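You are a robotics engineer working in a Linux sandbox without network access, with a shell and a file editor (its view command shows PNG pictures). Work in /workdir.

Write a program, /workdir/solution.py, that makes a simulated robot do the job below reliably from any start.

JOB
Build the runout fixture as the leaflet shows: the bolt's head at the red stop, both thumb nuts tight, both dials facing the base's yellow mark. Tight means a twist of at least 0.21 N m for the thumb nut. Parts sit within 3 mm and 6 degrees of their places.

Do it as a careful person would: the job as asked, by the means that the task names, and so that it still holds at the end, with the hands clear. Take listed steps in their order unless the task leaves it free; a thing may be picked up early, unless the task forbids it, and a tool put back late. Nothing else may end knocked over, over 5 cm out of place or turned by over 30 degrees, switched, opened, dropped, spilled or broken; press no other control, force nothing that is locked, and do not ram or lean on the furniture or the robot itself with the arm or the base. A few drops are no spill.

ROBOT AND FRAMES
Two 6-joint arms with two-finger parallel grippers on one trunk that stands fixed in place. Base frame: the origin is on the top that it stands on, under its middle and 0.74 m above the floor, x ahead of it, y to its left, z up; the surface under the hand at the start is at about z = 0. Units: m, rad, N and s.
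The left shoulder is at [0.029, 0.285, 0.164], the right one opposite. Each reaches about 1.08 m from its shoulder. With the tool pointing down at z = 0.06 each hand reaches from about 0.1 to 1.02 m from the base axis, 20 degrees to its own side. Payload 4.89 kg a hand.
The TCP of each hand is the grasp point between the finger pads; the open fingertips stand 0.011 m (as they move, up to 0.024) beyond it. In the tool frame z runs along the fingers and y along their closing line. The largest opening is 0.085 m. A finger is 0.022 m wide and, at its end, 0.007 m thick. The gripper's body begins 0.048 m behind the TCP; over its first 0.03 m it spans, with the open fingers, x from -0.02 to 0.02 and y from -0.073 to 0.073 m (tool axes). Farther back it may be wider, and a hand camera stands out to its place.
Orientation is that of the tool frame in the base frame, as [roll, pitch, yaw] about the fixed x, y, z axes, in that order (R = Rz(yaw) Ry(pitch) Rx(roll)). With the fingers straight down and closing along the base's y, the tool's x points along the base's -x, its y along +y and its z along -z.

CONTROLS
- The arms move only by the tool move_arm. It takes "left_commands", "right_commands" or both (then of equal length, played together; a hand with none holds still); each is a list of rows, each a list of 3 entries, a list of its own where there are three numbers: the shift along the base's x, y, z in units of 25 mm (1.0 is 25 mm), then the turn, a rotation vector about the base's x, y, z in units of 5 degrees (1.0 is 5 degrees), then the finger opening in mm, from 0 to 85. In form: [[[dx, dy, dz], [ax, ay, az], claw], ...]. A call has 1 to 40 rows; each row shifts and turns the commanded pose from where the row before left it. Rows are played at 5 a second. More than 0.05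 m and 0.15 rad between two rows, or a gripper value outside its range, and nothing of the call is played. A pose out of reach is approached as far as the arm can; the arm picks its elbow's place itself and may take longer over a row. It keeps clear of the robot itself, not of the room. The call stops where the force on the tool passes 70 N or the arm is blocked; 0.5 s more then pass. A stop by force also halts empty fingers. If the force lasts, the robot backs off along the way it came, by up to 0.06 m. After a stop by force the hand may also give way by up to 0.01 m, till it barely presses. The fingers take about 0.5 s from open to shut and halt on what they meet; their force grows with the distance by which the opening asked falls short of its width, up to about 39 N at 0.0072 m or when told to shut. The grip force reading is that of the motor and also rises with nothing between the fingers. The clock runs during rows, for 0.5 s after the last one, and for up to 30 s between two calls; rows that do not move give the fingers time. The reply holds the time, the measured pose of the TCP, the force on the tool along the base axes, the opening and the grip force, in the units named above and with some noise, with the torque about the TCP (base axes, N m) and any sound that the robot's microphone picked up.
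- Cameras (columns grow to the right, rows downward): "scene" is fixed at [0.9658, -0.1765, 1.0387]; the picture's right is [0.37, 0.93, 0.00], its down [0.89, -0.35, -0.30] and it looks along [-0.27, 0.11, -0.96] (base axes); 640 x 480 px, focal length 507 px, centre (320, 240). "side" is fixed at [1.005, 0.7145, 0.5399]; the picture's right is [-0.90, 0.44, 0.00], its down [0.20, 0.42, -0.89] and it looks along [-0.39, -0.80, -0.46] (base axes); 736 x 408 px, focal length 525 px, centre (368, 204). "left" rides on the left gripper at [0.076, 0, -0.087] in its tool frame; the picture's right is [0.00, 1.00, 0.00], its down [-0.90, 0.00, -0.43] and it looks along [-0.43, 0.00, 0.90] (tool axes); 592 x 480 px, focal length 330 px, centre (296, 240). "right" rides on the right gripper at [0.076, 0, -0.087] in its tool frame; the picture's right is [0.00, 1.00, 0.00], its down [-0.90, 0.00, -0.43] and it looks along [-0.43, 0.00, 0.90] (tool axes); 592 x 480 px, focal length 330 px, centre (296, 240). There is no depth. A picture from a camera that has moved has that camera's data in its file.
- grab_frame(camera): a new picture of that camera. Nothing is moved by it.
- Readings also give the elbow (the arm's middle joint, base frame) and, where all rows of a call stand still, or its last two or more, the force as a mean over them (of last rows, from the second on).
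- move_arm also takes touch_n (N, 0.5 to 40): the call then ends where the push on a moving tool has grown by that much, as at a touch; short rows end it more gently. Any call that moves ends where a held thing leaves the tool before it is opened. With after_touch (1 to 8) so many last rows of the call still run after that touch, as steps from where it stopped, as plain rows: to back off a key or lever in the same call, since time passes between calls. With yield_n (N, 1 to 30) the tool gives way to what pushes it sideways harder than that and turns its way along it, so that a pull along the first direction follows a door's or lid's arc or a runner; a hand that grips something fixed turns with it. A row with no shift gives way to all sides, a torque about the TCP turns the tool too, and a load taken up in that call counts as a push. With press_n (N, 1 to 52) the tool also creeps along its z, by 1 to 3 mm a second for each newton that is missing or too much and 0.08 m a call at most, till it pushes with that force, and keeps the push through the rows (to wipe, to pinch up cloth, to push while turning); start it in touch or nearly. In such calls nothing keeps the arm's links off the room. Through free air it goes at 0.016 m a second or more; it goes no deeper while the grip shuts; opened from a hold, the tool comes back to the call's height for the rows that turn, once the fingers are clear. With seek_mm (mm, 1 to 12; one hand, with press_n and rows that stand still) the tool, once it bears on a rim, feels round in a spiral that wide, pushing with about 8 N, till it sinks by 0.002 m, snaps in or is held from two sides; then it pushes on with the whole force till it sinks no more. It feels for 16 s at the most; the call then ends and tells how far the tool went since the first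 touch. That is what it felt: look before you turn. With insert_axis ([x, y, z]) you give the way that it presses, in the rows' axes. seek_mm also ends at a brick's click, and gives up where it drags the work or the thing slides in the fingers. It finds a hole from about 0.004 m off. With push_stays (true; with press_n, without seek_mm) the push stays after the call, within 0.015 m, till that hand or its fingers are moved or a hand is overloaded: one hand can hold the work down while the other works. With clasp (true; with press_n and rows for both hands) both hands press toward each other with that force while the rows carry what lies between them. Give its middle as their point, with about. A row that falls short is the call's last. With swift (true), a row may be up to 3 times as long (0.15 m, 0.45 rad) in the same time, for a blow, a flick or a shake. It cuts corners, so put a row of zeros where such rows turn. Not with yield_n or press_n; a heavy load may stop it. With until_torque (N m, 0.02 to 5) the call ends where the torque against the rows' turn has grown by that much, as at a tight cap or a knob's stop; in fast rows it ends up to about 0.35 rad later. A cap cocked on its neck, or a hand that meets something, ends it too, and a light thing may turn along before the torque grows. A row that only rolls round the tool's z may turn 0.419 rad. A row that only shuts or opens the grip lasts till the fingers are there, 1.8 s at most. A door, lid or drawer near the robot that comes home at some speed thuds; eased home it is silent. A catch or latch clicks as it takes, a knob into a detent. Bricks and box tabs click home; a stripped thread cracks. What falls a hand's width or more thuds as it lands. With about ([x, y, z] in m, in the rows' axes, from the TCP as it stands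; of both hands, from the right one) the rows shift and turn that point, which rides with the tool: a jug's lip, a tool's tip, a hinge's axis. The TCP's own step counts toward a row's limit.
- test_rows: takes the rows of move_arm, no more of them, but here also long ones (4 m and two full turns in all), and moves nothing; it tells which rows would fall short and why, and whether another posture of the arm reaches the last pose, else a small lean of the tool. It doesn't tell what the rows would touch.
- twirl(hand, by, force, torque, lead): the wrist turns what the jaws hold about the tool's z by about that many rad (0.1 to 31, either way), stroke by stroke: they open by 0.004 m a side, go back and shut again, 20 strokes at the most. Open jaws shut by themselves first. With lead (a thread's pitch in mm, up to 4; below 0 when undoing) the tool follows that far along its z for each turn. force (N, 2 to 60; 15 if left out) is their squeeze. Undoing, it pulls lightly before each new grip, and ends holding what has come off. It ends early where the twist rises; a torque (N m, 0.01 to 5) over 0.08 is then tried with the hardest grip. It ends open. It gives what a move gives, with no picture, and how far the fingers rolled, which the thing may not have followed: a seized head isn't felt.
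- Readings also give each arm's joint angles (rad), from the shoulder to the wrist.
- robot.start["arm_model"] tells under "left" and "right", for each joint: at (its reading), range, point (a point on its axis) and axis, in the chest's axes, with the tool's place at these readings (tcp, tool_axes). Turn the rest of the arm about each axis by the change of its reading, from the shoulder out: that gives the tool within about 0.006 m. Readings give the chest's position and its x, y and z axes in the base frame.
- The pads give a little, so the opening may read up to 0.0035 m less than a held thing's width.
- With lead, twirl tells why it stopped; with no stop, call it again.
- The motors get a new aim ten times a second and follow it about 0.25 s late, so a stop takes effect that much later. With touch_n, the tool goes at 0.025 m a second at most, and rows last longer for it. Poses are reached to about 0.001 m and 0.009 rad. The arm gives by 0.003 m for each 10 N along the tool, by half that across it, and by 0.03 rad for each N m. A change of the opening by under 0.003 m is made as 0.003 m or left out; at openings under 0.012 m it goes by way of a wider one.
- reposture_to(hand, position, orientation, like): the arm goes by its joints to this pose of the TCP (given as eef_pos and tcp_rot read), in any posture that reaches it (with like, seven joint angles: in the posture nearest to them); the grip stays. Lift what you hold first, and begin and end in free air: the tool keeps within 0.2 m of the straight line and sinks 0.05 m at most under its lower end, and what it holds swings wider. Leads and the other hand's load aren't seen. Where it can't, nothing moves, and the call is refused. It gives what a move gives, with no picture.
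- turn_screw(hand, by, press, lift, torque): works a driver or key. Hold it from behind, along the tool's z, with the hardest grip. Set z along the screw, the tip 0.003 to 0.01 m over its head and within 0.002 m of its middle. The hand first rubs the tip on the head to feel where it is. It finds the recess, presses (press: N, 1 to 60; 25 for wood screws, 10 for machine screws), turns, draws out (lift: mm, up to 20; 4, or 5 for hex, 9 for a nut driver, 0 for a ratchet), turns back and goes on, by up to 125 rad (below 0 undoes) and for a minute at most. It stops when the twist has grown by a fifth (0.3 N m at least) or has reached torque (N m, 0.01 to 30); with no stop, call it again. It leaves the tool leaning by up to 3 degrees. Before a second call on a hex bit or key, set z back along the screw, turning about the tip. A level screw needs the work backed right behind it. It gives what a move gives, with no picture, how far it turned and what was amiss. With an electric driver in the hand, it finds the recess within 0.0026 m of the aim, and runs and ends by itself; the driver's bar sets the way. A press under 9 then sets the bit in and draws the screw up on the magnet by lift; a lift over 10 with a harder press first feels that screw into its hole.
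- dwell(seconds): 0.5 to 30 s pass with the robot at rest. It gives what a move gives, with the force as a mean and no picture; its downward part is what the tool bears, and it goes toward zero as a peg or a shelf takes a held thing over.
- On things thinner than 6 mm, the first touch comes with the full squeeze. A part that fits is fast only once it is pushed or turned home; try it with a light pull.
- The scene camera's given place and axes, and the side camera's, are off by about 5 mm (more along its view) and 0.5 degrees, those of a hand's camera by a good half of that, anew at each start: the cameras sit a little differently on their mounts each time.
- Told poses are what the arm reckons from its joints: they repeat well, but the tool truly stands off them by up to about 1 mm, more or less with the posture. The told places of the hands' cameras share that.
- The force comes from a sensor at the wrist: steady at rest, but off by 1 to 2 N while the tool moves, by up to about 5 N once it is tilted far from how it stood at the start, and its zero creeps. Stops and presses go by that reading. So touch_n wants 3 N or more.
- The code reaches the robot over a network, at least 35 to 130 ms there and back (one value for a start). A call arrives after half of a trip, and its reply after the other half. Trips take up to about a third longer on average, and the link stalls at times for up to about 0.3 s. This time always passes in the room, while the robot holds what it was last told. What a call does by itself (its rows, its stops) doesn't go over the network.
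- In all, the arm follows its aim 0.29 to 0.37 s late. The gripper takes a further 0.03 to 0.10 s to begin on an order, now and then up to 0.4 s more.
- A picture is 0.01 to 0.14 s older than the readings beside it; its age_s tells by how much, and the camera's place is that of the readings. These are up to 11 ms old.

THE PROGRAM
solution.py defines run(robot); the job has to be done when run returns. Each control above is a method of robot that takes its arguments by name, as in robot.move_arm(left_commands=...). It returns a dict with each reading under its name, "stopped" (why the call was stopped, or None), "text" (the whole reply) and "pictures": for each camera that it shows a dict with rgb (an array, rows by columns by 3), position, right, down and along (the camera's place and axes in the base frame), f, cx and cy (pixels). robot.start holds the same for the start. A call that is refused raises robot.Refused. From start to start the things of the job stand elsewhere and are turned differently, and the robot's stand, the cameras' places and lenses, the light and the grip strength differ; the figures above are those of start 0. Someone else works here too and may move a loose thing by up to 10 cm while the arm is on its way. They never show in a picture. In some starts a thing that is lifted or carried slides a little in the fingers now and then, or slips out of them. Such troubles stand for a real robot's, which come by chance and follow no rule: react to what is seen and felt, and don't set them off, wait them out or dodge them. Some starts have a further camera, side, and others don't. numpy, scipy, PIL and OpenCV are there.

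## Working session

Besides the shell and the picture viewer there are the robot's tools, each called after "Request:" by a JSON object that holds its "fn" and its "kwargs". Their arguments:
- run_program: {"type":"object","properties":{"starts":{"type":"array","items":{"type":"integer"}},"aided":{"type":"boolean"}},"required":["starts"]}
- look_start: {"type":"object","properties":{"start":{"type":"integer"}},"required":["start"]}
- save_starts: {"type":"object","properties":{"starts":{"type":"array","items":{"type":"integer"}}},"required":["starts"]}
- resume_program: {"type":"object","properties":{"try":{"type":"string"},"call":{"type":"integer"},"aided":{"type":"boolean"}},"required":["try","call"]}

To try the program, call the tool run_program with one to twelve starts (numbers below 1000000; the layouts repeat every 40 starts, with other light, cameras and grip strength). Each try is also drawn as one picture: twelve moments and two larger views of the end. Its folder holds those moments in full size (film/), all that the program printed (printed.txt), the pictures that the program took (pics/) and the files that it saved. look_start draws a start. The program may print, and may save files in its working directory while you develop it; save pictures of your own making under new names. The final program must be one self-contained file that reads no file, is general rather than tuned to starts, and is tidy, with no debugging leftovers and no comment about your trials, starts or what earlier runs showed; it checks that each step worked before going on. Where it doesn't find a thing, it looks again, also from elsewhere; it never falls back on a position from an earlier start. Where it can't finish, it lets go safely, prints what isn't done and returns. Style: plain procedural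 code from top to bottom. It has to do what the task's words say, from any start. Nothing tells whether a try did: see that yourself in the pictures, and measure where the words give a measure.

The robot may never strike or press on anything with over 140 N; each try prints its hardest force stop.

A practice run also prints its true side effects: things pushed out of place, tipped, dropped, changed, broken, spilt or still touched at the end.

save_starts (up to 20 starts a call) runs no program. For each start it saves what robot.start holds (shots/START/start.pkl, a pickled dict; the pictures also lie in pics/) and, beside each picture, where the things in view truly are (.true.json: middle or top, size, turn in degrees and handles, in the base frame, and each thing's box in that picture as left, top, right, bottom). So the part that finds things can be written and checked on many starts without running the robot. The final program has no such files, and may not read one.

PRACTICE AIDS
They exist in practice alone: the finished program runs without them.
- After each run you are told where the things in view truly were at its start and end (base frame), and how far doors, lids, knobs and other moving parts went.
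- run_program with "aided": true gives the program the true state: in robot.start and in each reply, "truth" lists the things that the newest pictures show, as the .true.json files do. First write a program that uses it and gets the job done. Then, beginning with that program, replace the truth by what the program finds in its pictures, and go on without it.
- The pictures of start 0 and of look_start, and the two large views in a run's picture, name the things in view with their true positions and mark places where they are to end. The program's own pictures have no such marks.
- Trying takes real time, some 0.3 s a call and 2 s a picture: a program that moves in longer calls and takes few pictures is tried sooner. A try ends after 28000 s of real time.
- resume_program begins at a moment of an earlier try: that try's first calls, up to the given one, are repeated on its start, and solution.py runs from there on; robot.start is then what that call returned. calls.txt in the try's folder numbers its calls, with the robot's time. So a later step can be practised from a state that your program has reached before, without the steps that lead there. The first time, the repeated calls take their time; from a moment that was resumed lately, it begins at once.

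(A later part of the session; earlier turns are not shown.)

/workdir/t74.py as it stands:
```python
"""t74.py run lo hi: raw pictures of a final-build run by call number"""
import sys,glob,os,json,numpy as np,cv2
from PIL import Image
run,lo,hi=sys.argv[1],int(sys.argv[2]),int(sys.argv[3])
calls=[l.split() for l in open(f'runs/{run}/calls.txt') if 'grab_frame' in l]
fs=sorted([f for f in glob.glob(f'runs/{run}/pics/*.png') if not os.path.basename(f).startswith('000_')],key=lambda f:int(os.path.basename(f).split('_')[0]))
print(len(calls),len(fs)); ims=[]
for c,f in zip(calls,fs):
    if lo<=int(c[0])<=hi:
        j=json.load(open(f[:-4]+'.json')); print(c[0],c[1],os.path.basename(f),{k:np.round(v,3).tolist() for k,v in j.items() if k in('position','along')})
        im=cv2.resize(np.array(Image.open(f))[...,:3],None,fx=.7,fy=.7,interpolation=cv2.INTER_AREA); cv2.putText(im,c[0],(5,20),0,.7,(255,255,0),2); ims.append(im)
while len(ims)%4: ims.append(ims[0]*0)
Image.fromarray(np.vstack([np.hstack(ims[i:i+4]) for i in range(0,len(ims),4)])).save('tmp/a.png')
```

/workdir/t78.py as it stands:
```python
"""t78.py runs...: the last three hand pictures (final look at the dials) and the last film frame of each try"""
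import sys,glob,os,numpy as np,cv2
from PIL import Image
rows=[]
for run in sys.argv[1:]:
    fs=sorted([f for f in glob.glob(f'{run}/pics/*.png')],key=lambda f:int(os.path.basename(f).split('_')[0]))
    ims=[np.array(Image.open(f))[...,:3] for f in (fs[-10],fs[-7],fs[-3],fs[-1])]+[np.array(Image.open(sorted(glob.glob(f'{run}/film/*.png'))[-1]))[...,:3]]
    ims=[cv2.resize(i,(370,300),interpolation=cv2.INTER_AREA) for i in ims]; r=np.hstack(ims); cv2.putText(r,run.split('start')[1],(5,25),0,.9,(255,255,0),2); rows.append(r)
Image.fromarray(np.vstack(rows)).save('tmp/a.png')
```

Request:
{"fn": "run_program", "kwargs": {"starts": [154,155,156,157,158,159,160,161]}}

```text
start 154: the program ran to its end; ended at 1401 s after 635 calls; force stops 0; side effects: none; picture: runs/045_start154/film.png
truly, at the start (base frame, m): dowel pin middle [0.536, -0.433, 0.017], turned -144.0 degrees; dowel pin middle [0.63, -0.344, 0.027], turned -51.0 degrees; dowel pin middle [0.543, -0.267, 0.027], turned -74.0 degrees; dowel pin middle [0.503, -0.275, 0.027], turned -4.0 degrees; riser block middle [0.708, -0.152, 0.011], turned 170.0 degrees; vee block middle [0.434, -0.353, 0.024], turned -78.0 degrees; riser block middle [0.535, -0.312, 0.016], turned 90.0 degrees; vee block middle [0.601, -0.421, 0.022], turned 133.0 degrees; end stop middle [0.44, -0.312, 0.042], turned 90.0 degrees; long test bolt middle [0.651, -0.05, 0.026], turned -180.0 degrees; gauge bridge middle [0.58, -0.05, 0.024], turned 90.0 degrees; square column middle [0.645, 0.147, 0.065], turned 90.0 degrees; thick washer middle [0.645, 0.215, 0.02], turned 90.0 degrees; square column middle [0.575, 0.147, 0.065], turned 90.0 degrees; thick washer middle [0.575, 0.215, 0.02], turned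 90.0 degrees; dial gauge middle [0.449, 0.138, 0.02], turned 63.0 degrees
truly, at the end (base frame, m): dowel pin middle [0.495, 0.012, 0.035], turned -142.0 degrees; dowel pin middle [0.455, 0.012, 0.035], turned -53.0 degrees; dowel pin middle [0.495, -0.112, 0.035], turned -69.0 degrees; dowel pin middle [0.455, -0.112, 0.035], turned 3.0 degrees; riser block middle [0.475, 0.013, 0.036], turned -91.0 degrees; vee block middle [0.475, -0.111, 0.056], turned -90.0 degrees; riser block middle [0.475, -0.111, 0.036], turned 90.0 degrees; vee block middle [0.475, 0.013, 0.056], turned 90.0 degrees; end stop middle [0.475, -0.15, 0.05], turned 16.0 degrees; long test bolt middle [0.475, -0.056, 0.067], turned -180.0 degrees; gauge bridge middle [0.475, -0.05, 0.106], turned 90.0 degrees; square column middle [0.475, 0.08, 0.073], turned 88.0 degrees; thick washer middle [0.474, 0.08, 0.114], turned 90.0 degrees; square column middle [0.475, -0.18, 0.073], turned -2.0 degrees; thick washer middle [0.475, -0.18, 0.114], turned 75.0 degrees; dial gauge middle [0.476, -0.082, 0.127], turned 90.0 degrees
Trying again: the dial has been moved.
The fixture is built.

start 155: the program ran to its end; ended at 1507 s after 697 calls; force stops 0; side effects: none; picture: runs/045_start155/film.png
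truly, at the start (base frame, m): dowel pin middle [0.579, -0.011, 0.027], turned -63.0 degrees; dowel pin middle [0.667, 0.096, 0.017], turned 150.0 degrees; dowel pin middle [0.521, -0.117, 0.027], turned -41.0 degrees; dowel pin middle [0.44, -0.125, 0.027], turned 37.0 degrees; riser block middle [0.535, -0.344, 0.006], turned 161.0 degrees; vee block middle [0.668, -0.102, 0.014], turned -169.0 degrees; riser block middle [0.485, -0.162, 0.016], turned 90.0 degrees; vee block middle [0.449, -0.311, 0.014], turned 175.0 degrees; end stop middle [0.39, -0.162, 0.042], turned 90.0 degrees; long test bolt middle [0.6, 0.1, 0.026], turned 180.0 degrees; gauge bridge middle [0.53, 0.1, 0.024], turned 90.0 degrees; square column middle [0.595, 0.297, 0.065], turned 90.0 degrees; thick washer middle [0.595, 0.365, 0.02], turned 90.0 degrees; square column middle [0.525, 0.297, 0.065], turned 90.0 degrees; thick washer middle [0.525, 0.365, 0.02], turned 90.0 degrees; dial gauge middle [0.45, 0.369, 0.02], turned 127.0 degrees
truly, at the end (base frame, m): dowel pin middle [0.445, 0.038, 0.035], turned -69.0 degrees; dowel pin middle [0.405, 0.162, 0.035], turned 153.0 degrees; dowel pin middle [0.445, 0.162, 0.035], turned -34.0 degrees; dowel pin middle [0.405, 0.038, 0.035], turned 31.0 degrees; riser block middle [0.425, 0.162, 0.036], turned 90.0 degrees; vee block middle [0.425, 0.038, 0.056], turned -90.0 degrees; riser block middle [0.425, 0.038, 0.036], turned 90.0 degrees; vee block middle [0.425, 0.162, 0.056], turned 90.0 degrees; end stop middle [0.425, 0.0, 0.05], turned 15.0 degrees; long test bolt middle [0.425, 0.092, 0.067], turned -180.0 degrees; gauge bridge middle [0.424, 0.1, 0.106], turned 90.0 degrees; square column middle [0.425, 0.23, 0.073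], turned 90.0 degrees; thick washer middle [0.425, 0.23, 0.114], turned 78.0 degrees; square column middle [0.425, -0.03, 0.073], turned -2.0 degrees; thick washer middle [0.425, -0.03, 0.114], turned 91.0 degrees; dial gauge middle [0.425, 0.133, 0.127], turned 90.0 degrees
Trying again: the dial slipped out of the fingers.
The fixture is built.

start 156: the program ran to its end; ended at 1384 s after 675 calls; force stops 0; side effects: none; picture: runs/045_start156/film.png
truly, at the start (base frame, m): dowel pin middle [0.676, -0.121, 0.027], turned -9.0 degrees; dowel pin middle [0.497, -0.327, 0.017], turned 107.0 degrees; dowel pin middle [0.573, -0.127, 0.027], turned -99.0 degrees; dowel pin middle [0.479, -0.215, 0.027], turned 31.0 degrees; riser block middle [0.642, -0.252, 0.016], turned -110.0 degrees; vee block middle [0.679, -0.36, 0.014], turned -77.0 degrees; riser block middle [0.545, -0.205, 0.016], turned -64.0 degrees; vee block middle [0.604, -0.364, 0.014], turned -165.0 degrees; end stop middle [0.44, -0.212, 0.042], turned 90.0 degrees; long test bolt middle [0.65, 0.05, 0.026], turned 180.0 degrees; gauge bridge middle [0.58, 0.05, 0.024], turned 90.0 degrees; square column middle [0.645, 0.247, 0.065], turned 90.0 degrees; thick washer middle [0.645, 0.315, 0.02], turned 90.0 degrees; square column middle [0.575, 0.247, 0.065], turned 90.0 degrees; thick washer middle [0.575, 0.315, 0.02], turned 90.0 degrees; dial gauge middle [0.455, 0.314, 0.02], turned 70.0 degrees
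truly, at the end (base frame, m): dowel pin middle [0.455, 0.112, 0.035], turned -6.0 degrees; dowel pin middle [0.495, 0.112, 0.035], turned 107.0 degrees; dowel pin middle [0.455, -0.012, 0.035], turned -102.0 degrees; dowel pin middle [0.495, -0.012, 0.035], turned 28.0 degrees; riser block middle [0.475, 0.112, 0.036], turned -90.0 degrees; vee block middle [0.475, 0.113, 0.056], turned -90.0 degrees; riser block middle [0.475, -0.012, 0.036], turned -90.0 degrees; vee block middle [0.475, -0.012, 0.056], turned -90.0 degrees; end stop middle [0.475, -0.05, 0.05], turned 88.0 degrees; long test bolt middle [0.475, 0.043, 0.067], turned 180.0 degrees; gauge bridge middle [0.475, 0.05, 0.106], turned 90.0 degrees; square column middle [0.475, 0.18, 0.073], turned 88.0 degrees; thick washer middle [0.475, 0.18, 0.114], turned 83.0 degrees; square column middle [0.475, -0.08, 0.073], turned 178.0 degrees; thick washer middle [0.475, -0.08, 0.114], turned 89.0 degrees; dial gauge middle [0.475, 0.017, 0.127], turned 90.0 degrees
Trying again: the vee slipped out of the fingers.
Trying again: the bolt slipped out of the fingers.
Trying again: the nut slipped out of the fingers.
The fixture is built.

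start 157: the program ran to its end; ended at 1325 s after 613 calls; force stops 0; side effects: none; picture: runs/045_start157/film.png
truly, at the start (base frame, m): dowel pin middle [0.506, -0.252, 0.027], turned -102.0 degrees; dowel pin middle [0.709, -0.297, 0.006], turned -87.0 degrees; dowel pin middle [0.542, -0.112, 0.027], turned -33.0 degrees; dowel pin middle [0.47, -0.145, 0.027], turned 90.0 degrees; riser block middle [0.608, -0.366, 0.006], turned -84.0 degrees; vee block middle [0.615, -0.281, 0.024], turned -99.0 degrees; riser block middle [0.535, -0.212, 0.016], turned 90.0 degrees; vee block middle [0.366, -0.277, 0.014], turned 180.0 degrees; end stop middle [0.44, -0.212, 0.042], turned 90.0 degrees; long test bolt middle [0.65, 0.05, 0.026], turned 180.0 degrees; gauge bridge middle [0.58, 0.05, 0.024], turned 90.0 degrees; square column middle [0.645, 0.247, 0.065], turned 90.0 degrees; thick washer middle [0.645, 0.315, 0.02], turned 90.0 degrees; square column middle [0.575, 0.247, 0.065], turned 90.0 degrees; thick washer middle [0.575, 0.315, 0.02], turned 90.0 degrees; dial gauge middle [0.439, 0.297, 0.02], turned 114.0 degrees
truly, at the end (base frame, m): dowel pin middle [0.455, 0.112, 0.035], turned -97.0 degrees; dowel pin middle [0.495, 0.112, 0.035], turned 7.0 degrees; dowel pin middle [0.455, -0.012, 0.035], turned -31.0 degrees; dowel pin middle [0.495, -0.012, 0.035], turned 87.0 degrees; riser block middle [0.475, 0.113, 0.036], turned -90.0 degrees; vee block middle [0.475, 0.112, 0.056], turned -90.0 degrees; riser block middle [0.475, -0.011, 0.036], turned 90.0 degrees; vee block middle [0.475, -0.012, 0.056], turned -90.0 degrees; end stop middle [0.475, -0.05, 0.05], turned 17.0 degrees; long test bolt middle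 [0.475, 0.042, 0.067], turned 180.0 degrees; gauge bridge middle [0.475, 0.049, 0.106], turned 90.0 degrees; square column middle [0.475, 0.18, 0.073], turned 88.0 degrees; thick washer middle [0.475, 0.18, 0.114], turned 98.0 degrees; square column middle [0.475, -0.08, 0.073], turned 178.0 degrees; thick washer middle [0.475, -0.081, 0.114], turned 90.0 degrees; dial gauge middle [0.475, 0.083, 0.127], turned 90.0 degrees
The fixture is built.

start 158: the program ran to its end; ended at 1558 s after 728 calls; force stops 0; side effects: none; picture: runs/045_start158/film.png
truly, at the start (base frame, m): dowel pin middle [0.734, -0.076, 0.017], turned -92.0 degrees; dowel pin middle [0.729, -0.313, 0.017], turned 60.0 degrees; dowel pin middle [0.504, -0.155, 0.027], turned -87.0 degrees; dowel pin middle [0.472, -0.182, 0.027], turned 56.0 degrees; riser block middle [0.679, -0.213, 0.016], turned -55.0 degrees; vee block middle [0.43, -0.268, 0.024], turned 6.0 degrees; riser block middle [0.535, -0.212, 0.016], turned 90.0 degrees; vee block middle [0.558, -0.377, 0.014], turned 140.0 degrees; end stop middle [0.44, -0.212, 0.042], turned 90.0 degrees; long test bolt middle [0.65, 0.05, 0.026], turned -180.0 degrees; gauge bridge middle [0.58, 0.05, 0.024], turned 90.0 degrees; square column middle [0.646, 0.247, 0.065], turned 90.0 degrees; thick washer middle [0.645, 0.315, 0.02], turned 90.0 degrees; square column middle [0.575, 0.247, 0.065], turned 90.0 degrees; thick washer middle [0.575, 0.315, 0.02], turned 90.0 degrees; dial gauge middle [0.48, 0.387, 0.02], turned 28.0 degrees
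truly, at the end (base frame, m): dowel pin middle [0.455, 0.112, 0.035], turned -96.0 degrees; dowel pin middle [0.495, 0.112, 0.035], turned 62.0 degrees; dowel pin middle [0.455, -0.012, 0.035], turned -81.0 degrees; dowel pin middle [0.495, -0.012, 0.035], turned 63.0 degrees; riser block middle [0.475, 0.113, 0.036], turned -90.0 degrees; vee block middle [0.475, -0.011, 0.056], turned 90.0 degrees; riser block middle [0.475, -0.011, 0.036], turned 90.0 degrees; vee block middle [0.475, 0.112, 0.056], turned 90.0 degrees; end stop middle [0.475, -0.05, 0.05], turned 72.0 degrees; long test bolt middle [0.475, 0.043, 0.067], turned -180.0 degrees; gauge bridge middle [0.475, 0.05, 0.106], turned 90.0 degrees; square column middle [0.475, 0.18, 0.073], turned 88.0 degrees; thick washer middle [0.475, 0.18, 0.114], turned 103.0 degrees; square column middle [0.475, -0.08, 0.073], turned -2.0 degrees; thick washer middle [0.475, -0.08, 0.114], turned 90.0 degrees; dial gauge middle [0.476, 0.083, 0.127], turned 90.0 degrees
Trying again: the riser slipped out of the fingers.
Trying again: the stop slipped out of the fingers.
Trying again: the dial lies askew in the fingers.
Trying again: the dial is not where it was.
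The fixture is built.

start 159: the program ran to its end; ended at 1247 s after 585 calls; force stops 0; side effects: none; picture: runs/045_start159/film.png
truly, at the start (base frame, m): dowel pin middle [0.621, -0.169, 0.027], turned -9.0 degrees; dowel pin middle [0.619, -0.275, 0.027], turned -1.0 degrees; dowel pin middle [0.499, -0.227, 0.027], turned -19.0 degrees; dowel pin middle [0.47, -0.245, 0.027], turned 90.0 degrees; riser block middle [0.564, -0.484, 0.006], turned -77.0 degrees; vee block middle [0.72, -0.398, 0.015], turned -21.0 degrees; riser block middle [0.56, -0.32, 0.016], turned 150.0 degrees; vee block middle [0.705, -0.302, 0.02], turned 8.0 degrees; end stop middle [0.44, -0.312, 0.042], turned 90.0 degrees; long test bolt middle [0.651, -0.05, 0.026], turned -180.0 degrees; gauge bridge middle [0.58, -0.05, 0.024], turned 90.0 degrees; square column middle [0.645, 0.147, 0.065], turned 90.0 degrees; thick washer middle [0.645, 0.215, 0.02], turned 90.0 degrees; square column middle [0.575, 0.147, 0.065], turned 90.0 degrees; thick washer middle [0.575, 0.215, 0.02], turned 90.0 degrees; dial gauge middle [0.588, 0.274, 0.02], turned -116.0 degrees
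truly, at the end (base frame, m): dowel pin middle [0.455, 0.012, 0.035], turned -7.0 degrees; dowel pin middle [0.495, 0.012, 0.035], turned -4.0 degrees; dowel pin middle [0.455, -0.112, 0.035], turned -24.0 degrees; dowel pin middle [0.495, -0.112, 0.035], turned 76.0 degrees; riser block middle [0.475, 0.012, 0.036], turned -90.0 degrees; vee block middle [0.475, 0.012, 0.056], turned -90.0 degrees; riser block middle [0.475, -0.112, 0.036], turned 90.0 degrees; vee block middle [0.475, -0.112, 0.056], turned 90.0 degrees; end stop middle [0.475, -0.15, 0.05], turned 93.0 degrees; long test bolt middle [0.475, -0.058, 0.067], turned 180.0 degrees; gauge bridge middle [0.475, -0.05, 0.106], turned 90.0 degrees; square column middle [0.475, 0.08, 0.073], turned 88.0 degrees; thick washer middle [0.475, 0.08, 0.114], turned 97.0 degrees; square column middle [0.475, -0.18, 0.073], turned -2.0 degrees; thick washer middle [0.475, -0.18, 0.114], turned 96.0 degrees; dial gauge middle [0.475, -0.083, 0.127], turned 90.0 degrees
The fixture is built.

start 160: the program ran to its end; ended at 1445 s after 667 calls; force stops 0; side effects: none; picture: runs/045_start160/film.png
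truly, at the start (base frame, m): dowel pin middle [0.707, -0.22, 0.017], turned 122.0 degrees; dowel pin middle [0.456, -0.431, 0.006], turned 180.0 degrees; dowel pin middle [0.53, -0.245, 0.027], turned 90.0 degrees; dowel pin middle [0.556, -0.326, 0.027], turned -42.0 degrees; riser block middle [0.703, -0.33, 0.013], turned 123.0 degrees; vee block middle [0.726, -0.436, 0.015], turned -174.0 degrees; riser block middle [0.505, -0.32, 0.016], turned 10.0 degrees; vee block middle [0.342, -0.312, 0.014], turned -170.0 degrees; end stop middle [0.44, -0.312, 0.042], turned 90.0 degrees; long test bolt middle [0.65, -0.05, 0.026], turned 180.0 degrees; gauge bridge middle [0.58, -0.05, 0.024], turned 90.0 degrees; square column middle [0.645, 0.147, 0.065], turned 90.0 degrees; thick washer middle [0.645, 0.215, 0.02], turned 90.0 degrees; square column middle [0.575, 0.147, 0.065], turned 90.0 degrees; thick washer middle [0.575, 0.215, 0.02], turned 90.0 degrees; dial gauge middle [0.693, 0.142, 0.019], turned -59.0 degrees
truly, at the end (base frame, m): dowel pin middle [0.455, 0.012, 0.035], turned 129.0 degrees; dowel pin middle [0.495, 0.012, 0.035], turned -125.0 degrees; dowel pin middle [0.455, -0.112, 0.035], turned 85.0 degrees; dowel pin middle [0.495, -0.112, 0.035], turned -48.0 degrees; riser block middle [0.476, 0.013, 0.036], turned 90.0 degrees; vee block middle [0.475, 0.012, 0.056], turned -90.0 degrees; riser block middle [0.475, -0.112, 0.036], turned 90.0 degrees; vee block middle [0.475, -0.112, 0.056], turned 90.0 degrees; end stop middle [0.475, -0.15, 0.05], turned 93.0 degrees; long test bolt middle [0.475, -0.054, 0.067], turned 180.0 degrees; gauge bridge middle [0.476, -0.051, 0.106], turned 90.0 degrees; square column middle [0.475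, 0.08, 0.073], turned 88.0 degrees; thick washer middle [0.476, 0.079, 0.114], turned 84.0 degrees; square column middle [0.475, -0.18, 0.073], turned -2.0 degrees; thick washer middle [0.475, -0.18, 0.114], turned 90.0 degrees; dial gauge middle [0.476, -0.017, 0.127], turned 90.0 degrees
Trying again: the left arm did not get there (it fell short).
The fixture is built.

start 161: the program ran to its end; ended at 1337 s after 607 calls; force stops 0; side effects: none; picture: runs/045_start161/film.png
truly, at the start (base frame, m): dowel pin middle [0.434, -0.289, 0.017], turned 122.0 degrees; dowel pin middle [0.67, 0.201, 0.006], turned -93.0 degrees; dowel pin middle [0.493, -0.117, 0.027], turned -85.0 degrees; dowel pin middle [0.442, -0.122, 0.027], turned 63.0 degrees; riser block middle [0.622, -0.036, 0.016], turned 90.0 degrees; vee block middle [0.645, -0.291, 0.014], turned 147.0 degrees; riser block middle [0.472, -0.179, 0.016], turned 23.0 degrees; vee block middle [0.478, -0.306, 0.014], turned -165.0 degrees; end stop middle [0.39, -0.162, 0.042], turned 90.0 degrees; long test bolt middle [0.6, 0.1, 0.026], turned -180.0 degrees; gauge bridge middle [0.53, 0.1, 0.024], turned 90.0 degrees; square column middle [0.595, 0.297, 0.065], turned 90.0 degrees; thick washer middle [0.595, 0.365, 0.02], turned 90.0 degrees; square column middle [0.525, 0.297, 0.065], turned 90.0 degrees; thick washer middle [0.525, 0.365, 0.02], turned 90.0 degrees; dial gauge middle [0.643, 0.528, 0.01], turned 130.0 degrees
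truly, at the end (base frame, m): dowel pin middle [0.405, 0.163, 0.035], turned 126.0 degrees; dowel pin middle [0.445, 0.162, 0.035], turned -16.0 degrees; dowel pin middle [0.445, 0.039, 0.035], turned -88.0 degrees; dowel pin middle [0.405, 0.039, 0.035], turned 57.0 degrees; riser block middle [0.425, 0.039, 0.036], turned 90.0 degrees; vee block middle [0.425, 0.163, 0.056], turned 90.0 degrees; riser block middle [0.425, 0.163, 0.036], turned 90.0 degrees; vee block middle [0.425, 0.039, 0.056], turned -90.0 degrees; end stop middle [0.425, 0.0, 0.05], turned 90.0 degrees; long test bolt middle [0.425, 0.092, 0.067], turned -180.0 degrees; gauge bridge middle [0.425, 0.1, 0.106], turned 90.0 degrees; square column middle [0.425, 0.23, 0.073], turned 88.0 degrees; thick washer middle [0.425, 0.23, 0.114], turned 80.0 degrees; square column middle [0.425, -0.03, 0.073], turned -2.0 degrees; thick washer middle [0.425, -0.03, 0.114], turned 89.0 degrees; dial gauge middle [0.425, 0.067, 0.127], turned 90.0 degrees
The fixture is built.
```

```bash
cd /workdir; cmp solution.py final_v4.py && echo same; python t78.py runs/045_start154 runs/045_start155 runs/045_start156 runs/045_start157; cp tmp/a.png tmp/end1.png; python t78.py runs/045_start158 runs/045_start159 runs/045_start160 runs/045_start161; cp tmp/a.png tmp/end2.png; grep -n twirl runs/045_start160/calls.txt; python t79.py 045_start160 0.475 -0.141 0.067 0.028 330 667 1
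```

```text
same
566:566 1017.8 s twirl
567:567 1080.0 s twirl
568:568 1115.6 s twirl
589:589 1209.3 s twirl
590:590 1272.7 s twirl
591:591 1308.4 s twirl
```

View /workdir/tmp/a.png

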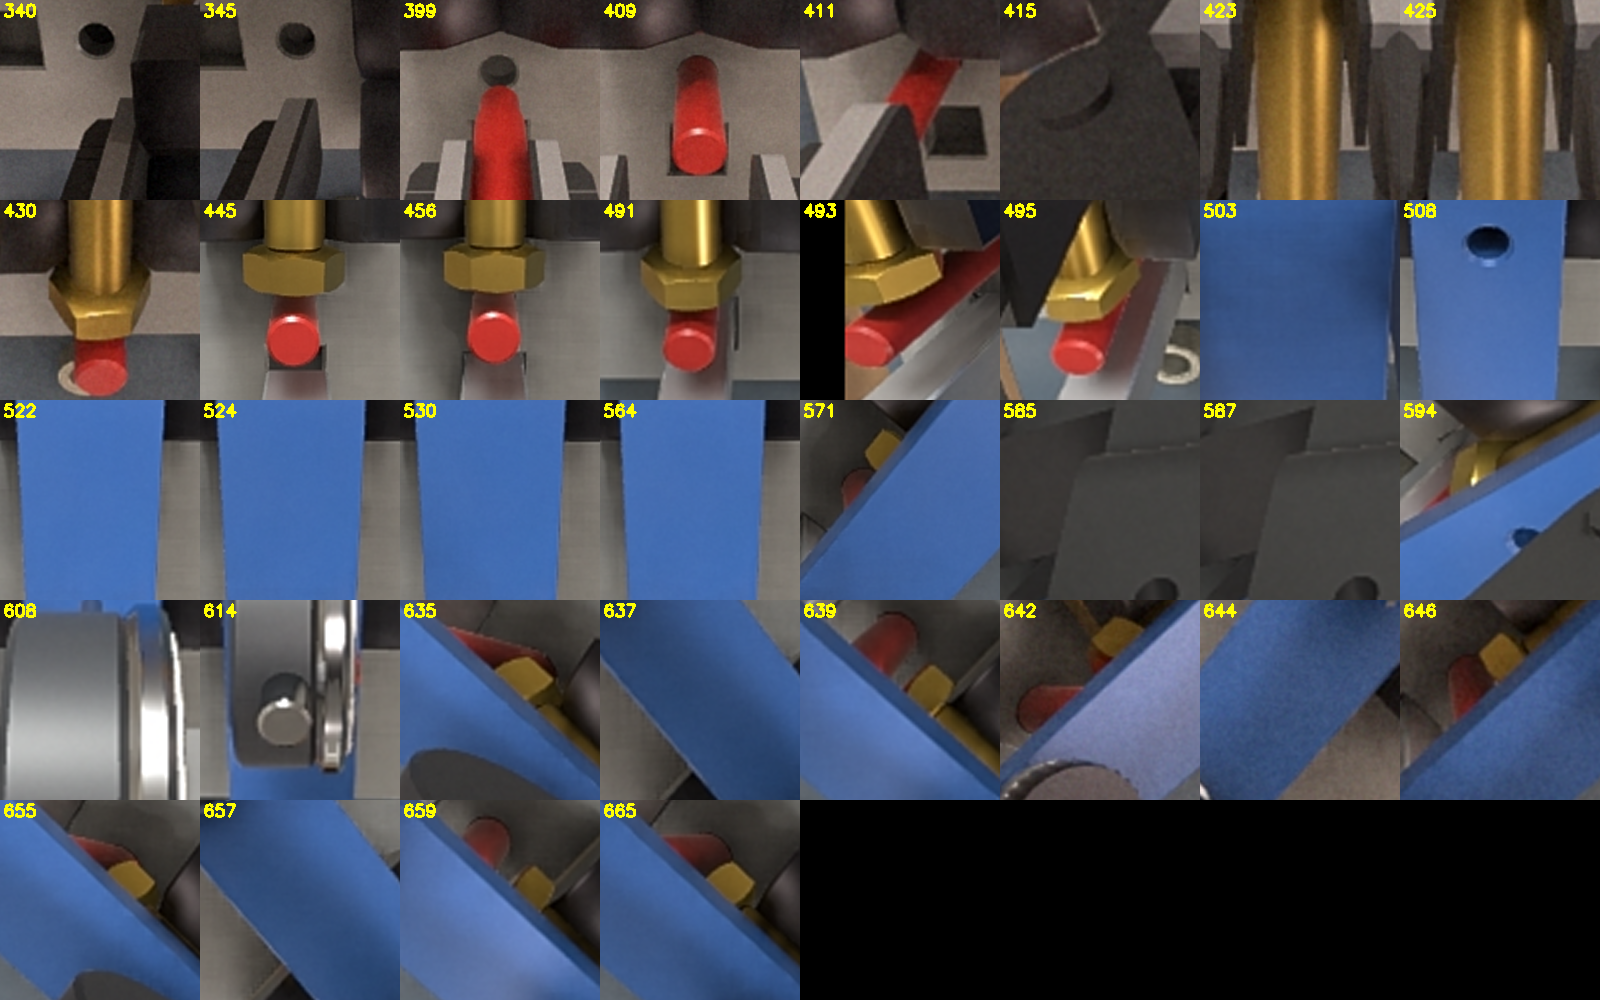

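View /workdir/tmp/end1.png

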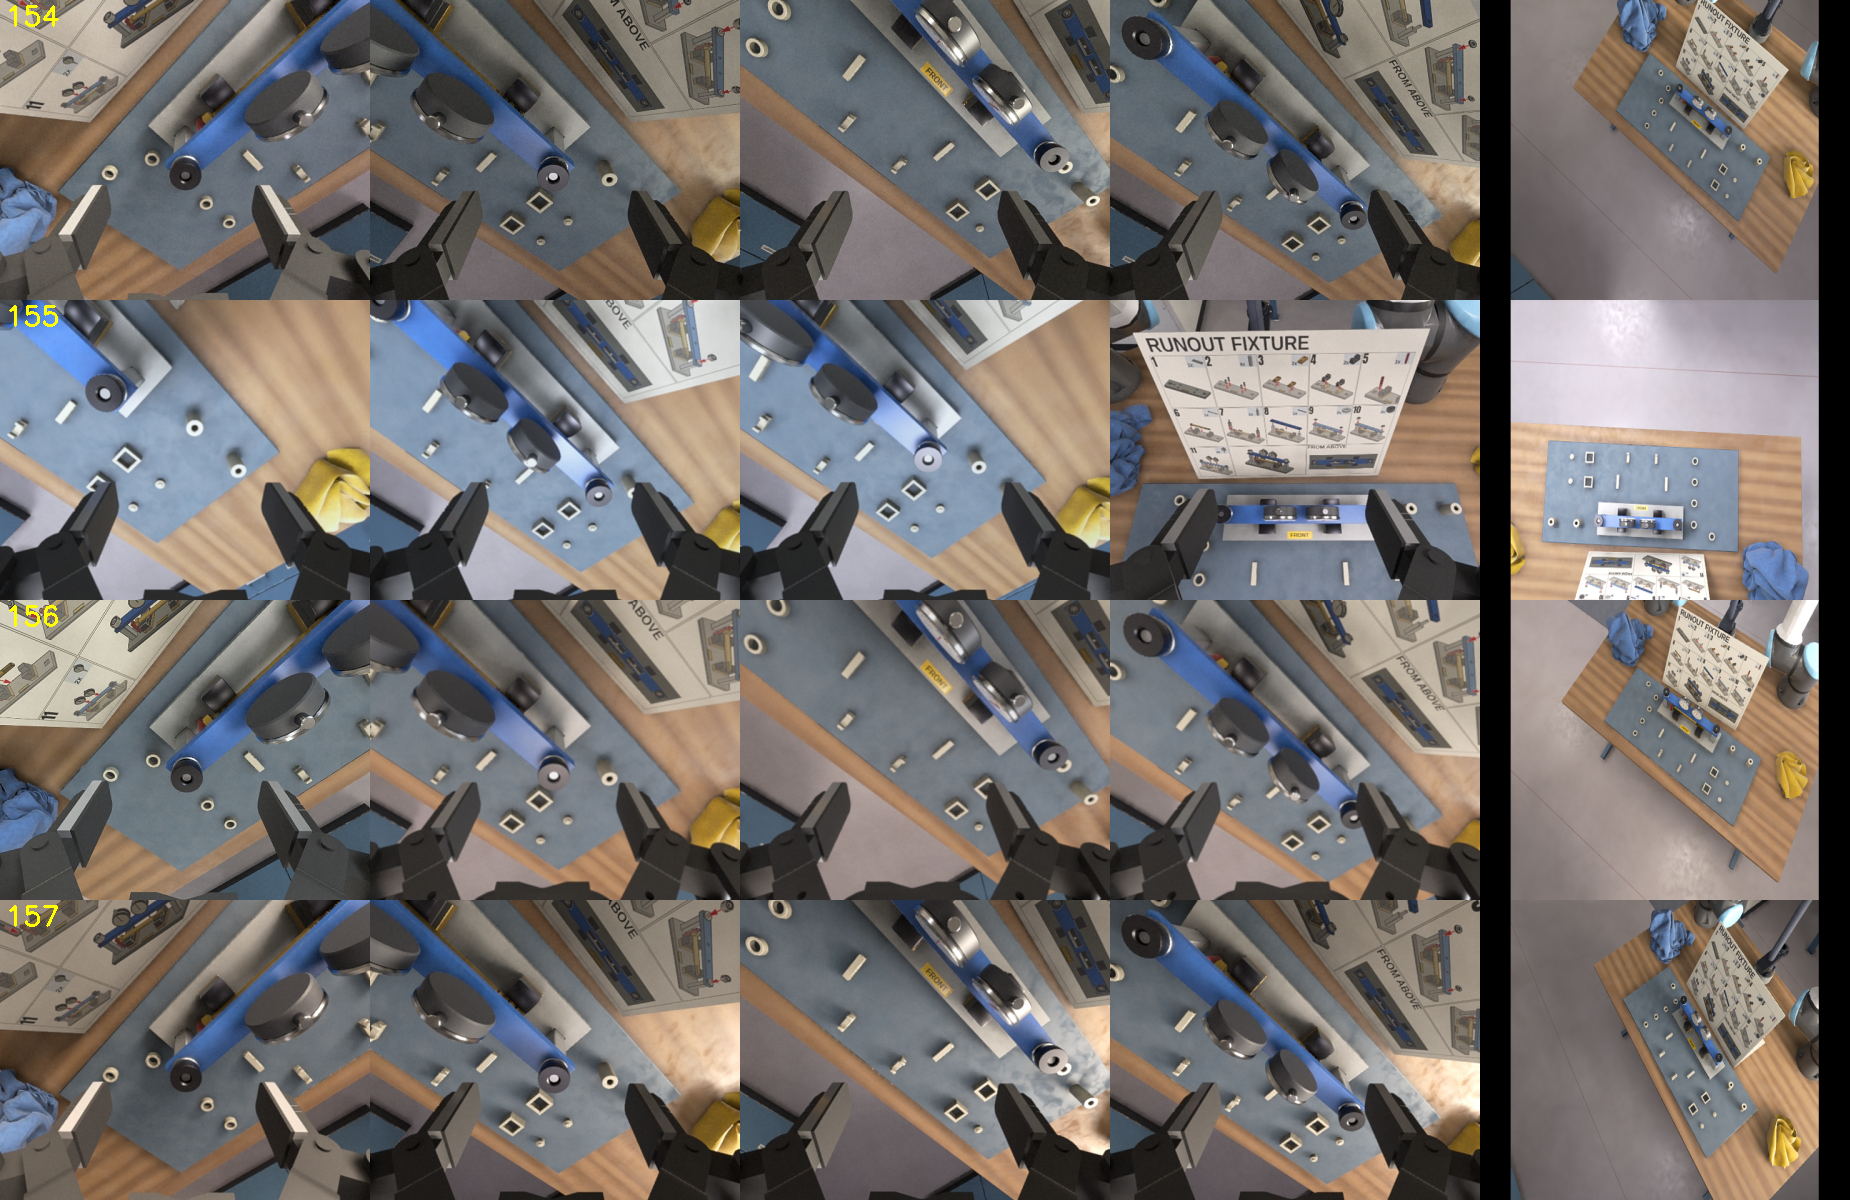

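View /workdir/tmp/end2.png

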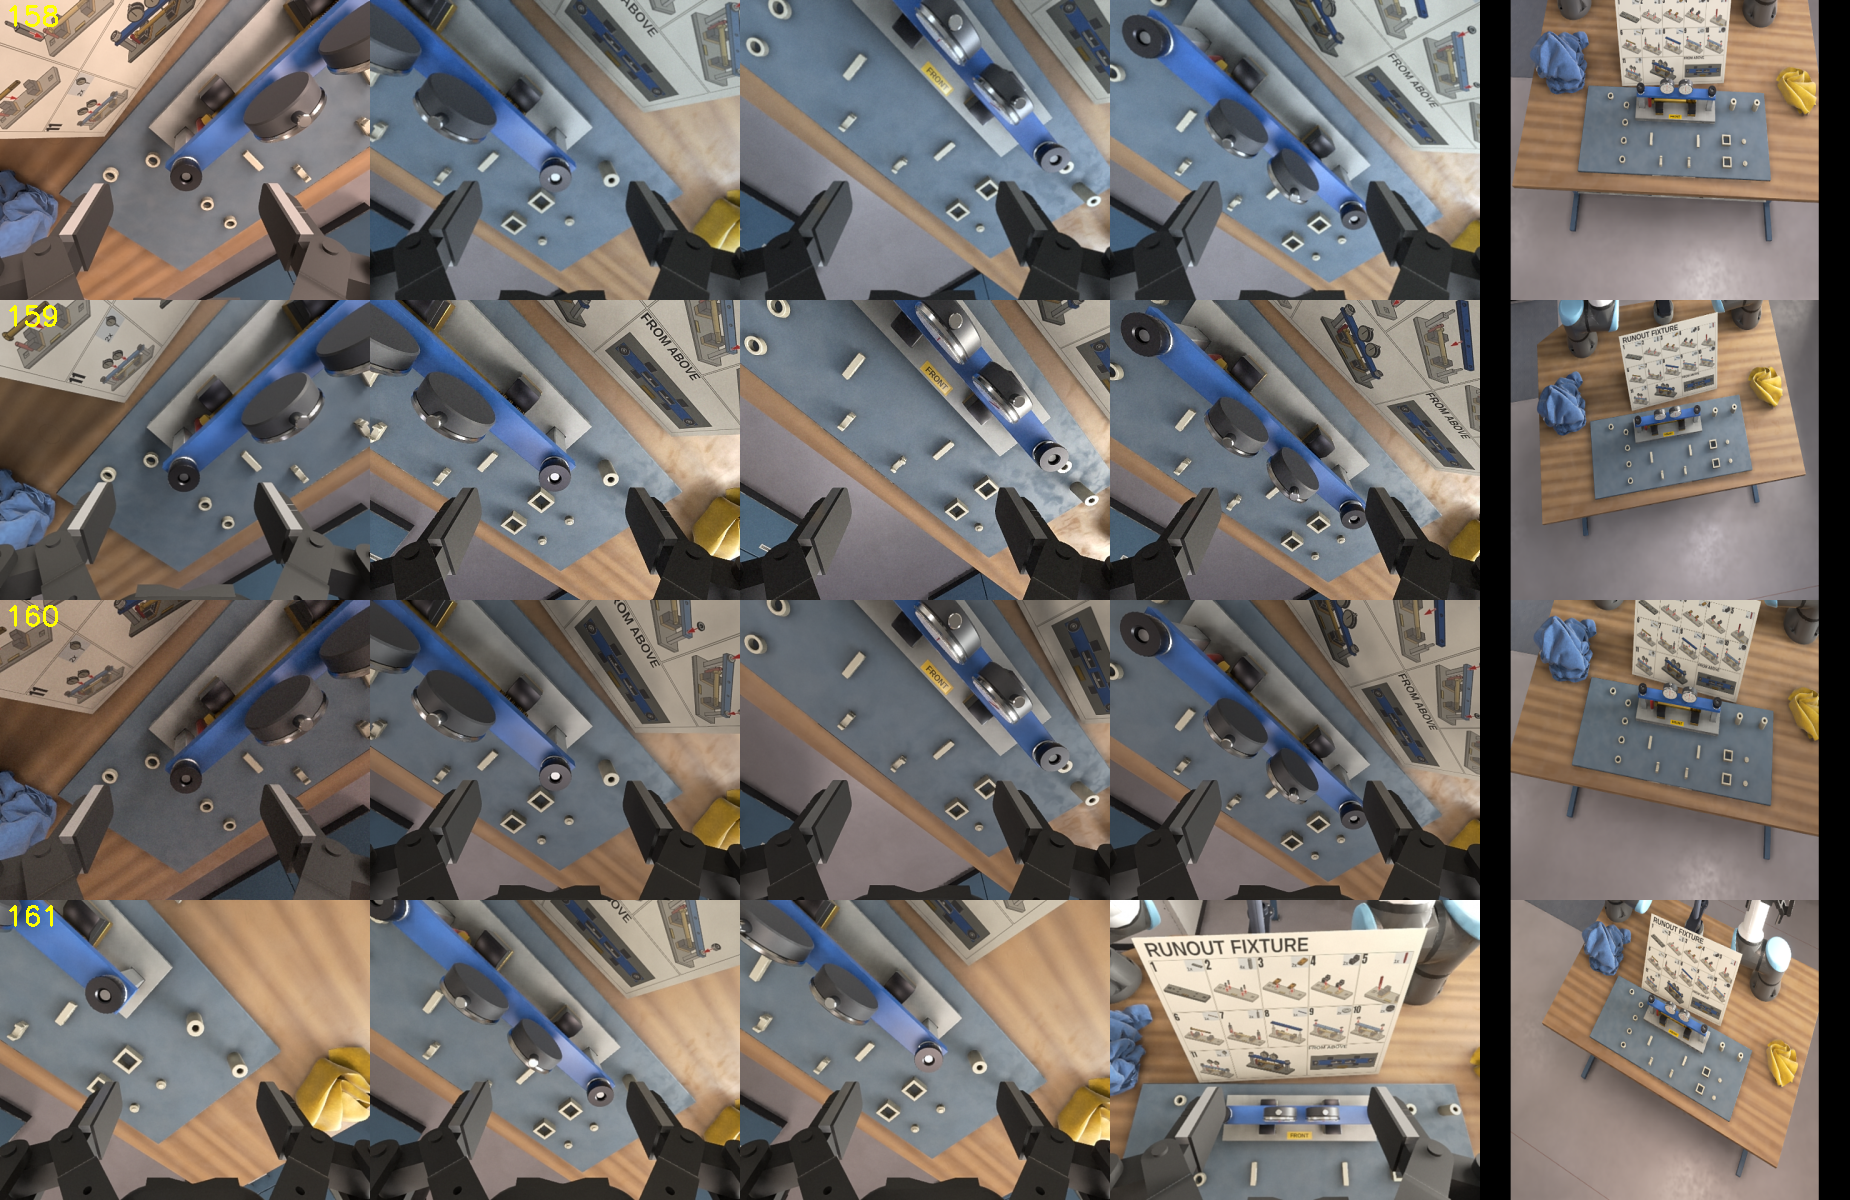

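Request:
{"fn": "save_starts", "kwargs": {"starts": [160,154]}}

```text
shots/160: start.pkl, pics/000_scene.true.json, pics/000_right.true.json, pics/000_left.true.json, pics/000_side.true.json
shots/154: start.pkl, pics/000_scene.true.json, pics/000_right.true.json, pics/000_left.true.json, pics/000_side.true.json
```

```bash
cd /workdir; sed -n 408,434p runs/045_start160/calls.txt | tr '\n' ';'; echo; python t74.py 045_start160 410 431 | cut -c1-130; grep -h "slide bolt" runs/0[23]*/log.txt | grep -v "d\[0. 0. 0.\]" | cut -c1-120; grep -h "slide bolt" runs/0[23]*/log.txt | wc -l; grep -h "glance bolt" runs/02[5-8]*/log.txt | grep " 6[5-9]\.[0-9 ]\]" | cut -c1-110 | head -40; grep -n "def snapshot" -A22 src/*.py; grep -n "def refit" -A16 src/*.py
```

```text
408 687.8 s move_arm;409 687.8 s grab_frame;410 691.0 s move_arm;411 691.1 s grab_frame;412 693.3 s move_arm;413 693.4 s grab_frame;414 695.4 s move_arm;415 695.5 s grab_frame;416 699.0 s move_arm;417 699.0 s grab_frame;418 701.0 s move_arm;419 702.4 s move_arm;420 702.6 s grab_frame;421 704.3 s move_arm;422 707.3 s move_arm;423 707.4 s grab_frame;424 709.7 s move_arm;425 709.7 s grab_frame;426 713.8 s move_arm;427 715.0 s move_arm;428 716.3 s move_arm;429 718.0 s move_arm;430 718.0 s grab_frame;431 723.4 s move_arm;432 728.4 s move_arm;433 728.5 s grab_frame;434 730.5 s move_arm;
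238 238
411 691.1 456_right.png {'position': [0.564, -0.006, 0.258], 'along': [-0.005, -0.435, -0.9]}
413 693.4 458_right.png {'position': [0.734, -0.006, 0.258], 'along': [-0.005, -0.435, -0.9]}
415 695.5 460_right.png {'position': [0.65, 0.091, 0.247], 'along': [-0.004, -0.436, -0.9]}
417 699.0 462_right.png {'position': [0.65, 0.028, 0.152], 'along': [-0.003, -0.435, -0.9]}
420 702.6 465_right.png {'position': [0.65, 0.028, 0.122], 'along': [-0.003, -0.435, -0.9]}
423 707.4 468_right.png {'position': [0.473, 0.022, 0.215], 'along': [0.0, -0.433, -0.902]}
425 709.7 470_right.png {'position': [0.474, 0.026, 0.22], 'along': [-0.0, -0.433, -0.901]}
430 718.0 475_right.png {'position': [0.473, 0.022, 0.194], 'along': [0.006, -0.422, -0.906]}
  #371 t576 slide bolt at[-0.3  0.  14.5] d[0.1 0.  4.3] r[0. 0. 0.] s0.53
  #352 t566 slide bolt at[-0.   0.  14.5] d[0.1 0.  4. ] r[0. 0. 0.] s0.55
  #410 t668 slide bolt at[ 0.1  0.  14.1] d[0.1 0.  3.5] r[0. 0. 0.] s0.54
44
  #389 t643 glance bolt at[ 0.6 -7.5 67.7] d[0.8 0.1 0. ] r[-0.  -0.  -0.2] s0.53
  #462 t730 glance bolt at[ 1.  -8.4 68.7] d[ 1.  -0.3  0. ] r[ 0.  -0.   0.6] s0.44
  #402 t710 glance bolt at[-0.4 -7.5 68.1] d[-0.1  0.3  0. ] r[-0.   0.  -0.1] s0.52
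  #372 t582 glance bolt at[-0.2 -8.1 67.8] d[-0.2 -0.2  0. ] r[ 0. -0.  0.] s0.52
  #396 t632 glance bolt at[ 0.  -8.6 67.8] d[ 0.2 -0.3  0. ] r[ 0.   0.  -0.1] s0.55
  #402 t658 glance bolt at[ 0.2 -8.6 67.8] d[ 0.6 -0.4  0. ] r[ 0.  -0.   0.5] s0.52
  #437 t778 glance bolt at[-0.3 -7.2 67.5] d[-0.3  0.2  0. ] r[-0. -0. -0.] s0.54
  #360 t589 glance bolt at[-1.  -7.5 68. ] d[-0.7  0.1  0. ] r[-0.   0.  -0.5] s0.52
  #364 t598 glance bolt at[-0.3 -7.4 67.9] d[0.1 0.4 0. ] r[0.  0.  0.4] s0.50
  #369 t562 glance bolt at[ 0.3 -7.8 67.8] d[-0.1 -0.2  0. ] r[ 0.  -0.  -0.2] s0.58
  #378 t586 glance bolt at[-0.2 -6.5 66.2] d[0.  0.3 0. ] r[-0.  -0.   0.3] s0.49
  #359 t576 glance bolt at[-0.1 -7.9 67. ] d[0.1 0.2 0. ] r[-0.   0.  -0.3] s0.54
  #437 t790 glance bolt at[-0.3 -7.9 67.9] d[0.3 0.2 0. ] r[-0.   0.   0.4] s0.45
  #418 t721 glance bolt at[-0.  -7.9 67.4] d[ 0.4 -0.1  0. ] r[ 0.   0.  -0.1] s0.52
  #489 t861 glance bolt at[ 0.5 -7.3 68. ] d[0.7 0.3 0. ] r[0.  0.  0.1] s0.49
  #379 t581 glance bolt at[-0.3 -7.2 67.5] d[-0.6  0.4  0. ] r[-0.  -0.   0.1] s0.53
  #377 t623 glance bolt at[-0.1 -7.3 67.5] d[-0.2  0.3  0. ] r[-0.   0.  -0.1] s0.49
  #358 t582 glance bolt at[ 0.3 -7.  67.7] d[0.9 0.4 0. ] r[ 0.  -0.  -0.1] s0.54
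  #389 t621 glance bolt at[ 0.2 -7.4 68. ] d[0.7 0.2 0. ] r[ 0.  -0.  -0.1] s0.53
  #405 t673 glance bolt at[-0.1 -7.5 67.8] d[-0.2  0.1  0. ] r[-0.  -0.  -0.2] s0.51
  #387 t664 glance bolt at[-0.  -7.9 67.5] d[0.1 0.3 0. ] r[-0.  0. -0.] s0.51
  #368 t585 glance bolt at[-0.  -7.1 68.4] d[1.  0.1 0. ] r[0. 0. 0.] s0.56
  #410 t708 glance bolt at[-0.1 -7.1 67.8] d[0.3 0.4 0. ] r[-0.  -0.  -0.1] s0.51
  #389 t640 glance bolt at[-0.2 -7.  68. ] d[0.3 0.7 0. ] r[-0.  -0.   0.1] s0.48
  #393 t634 glance bolt at[ 0.4 -6.8 68.5] d[0.9 0.4 0. ] r[-0.  -0.   0.2] s0.50
  #417 t679 glance bolt at[ 0.3 -7.2 66. ] d[-0.   0.4  0. ] r[ 0.   0.  -0.1] s0.51
  #439 t755 glance bolt at[-0.  -8.3 67.6] d[-0. -0.  0.] r[-0.  -0.   0.2] s0.52
src/d_see.py:106:def snapshot(view, model, pose, others):
src/d_see.py-107-    """A model made of the edges that this picture shows clearly, just where it shows them."""
src/d_see.py-108-    edges = visible_edges(view, model, pose, others)
src/d_see.py-109-    if len(edges):
src/d_see.py-110-        pull, miss, worth = match_edges(view, edges, 2)
src/d_see.py-111-        edges[:, :3] += pull * (miss / (pull ** 2).sum(1))[:, None]
src/d_see.py-112-        edges[:, 6:] = np.r_[-view.pose[:3, 2], -view.pose[:3, 2], 0]
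src/d_see.py-113-        edges = edges[worth > 0.25]
src/d_see.py-114-    return Record(edges=placed_edges(edges, inverse(pose)), solids=[], radius=model.radius)
src/d_see.py-115-
src/d_see.py-116-
src/d_see.py-117-def calibrate(views, tools, mount, others):
src/d_see.py-118-    """Fits the camera's place on the hand and the base's place, given the tool poses of the views.
src/d_see.py-119-    Only views from far apart tell a turn of the base from a turn of the camera."""
src/d_see.py-120-    base = EYE
src/d_see.py-121-    for reach in (10, 8, 6, 4, 3, 2, 1.5, 1, 1):
src/d_see.py-122-        matches = []
src/d_see.py-123-        for view, tool in zip(views, tools):
src/d_see.py-124-            view.pose = tool @ mount
src/d_see.py-125-            edges = visible_edges(view, BASE, base, others)
src/d_see.py-126-            edges = edges[edges[:, 2] > base[2, 3] + (BASE_TOP - 0.5) * MM]
src/d_see.py-127-            if len(edges):
src/d_see.py-128-                pull, miss, worth = match_edges(view, edges, reach)
src/e_find.py:219:def refit(job, part, views, thorough=False):
src/e_find.py-220-    """Corrects a part's pose if the views show it clearly. Returns by how much its score is better than it must be."""
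src/e_find.py-221-    others = others_than(job, part)
src/e_find.py-222-    pose, score = fit_part(part.name, part.pose, views, others, thorough)
src/e_find.py-223-    note("located", part.name, pose, part.pose, score)  # dev
src/e_find.py-224-    if norm(gap(pose, part.pose)[0]) > 2 * MM:
src/e_find.py-225-        score -= borrowed(part.name, pose, views, others)
src/e_find.py-226-    if score > KINDS[part.name].sure:
src/e_find.py-227-        part.pose = pose
src/e_find.py-228-    return score - KINDS[part.name].sure
src/e_find.py-229-
src/e_find.py-230-
src/e_find.py-231-def identify(job, views, low=TABLE_LOW, high=TABLE_HIGH, floors=(0, MAT_TOP)):
src/e_find.py-232-    """Looks in the views for the parts whose place is not known: in their holders and places first, then anywhere."""
src/e_find.py-233-    begun = STEPS[:sum(t.state == "set" for t in job.things) + 2]
src/e_find.py-234-    likely, guesses = [(name, home) for name, sort in KINDS.items() for home in sort.homes] + begun, []
src/e_find.py-235-    for tilts, surer in ((0,), 0.08), ((0, 15, 30, 45), 0):
```

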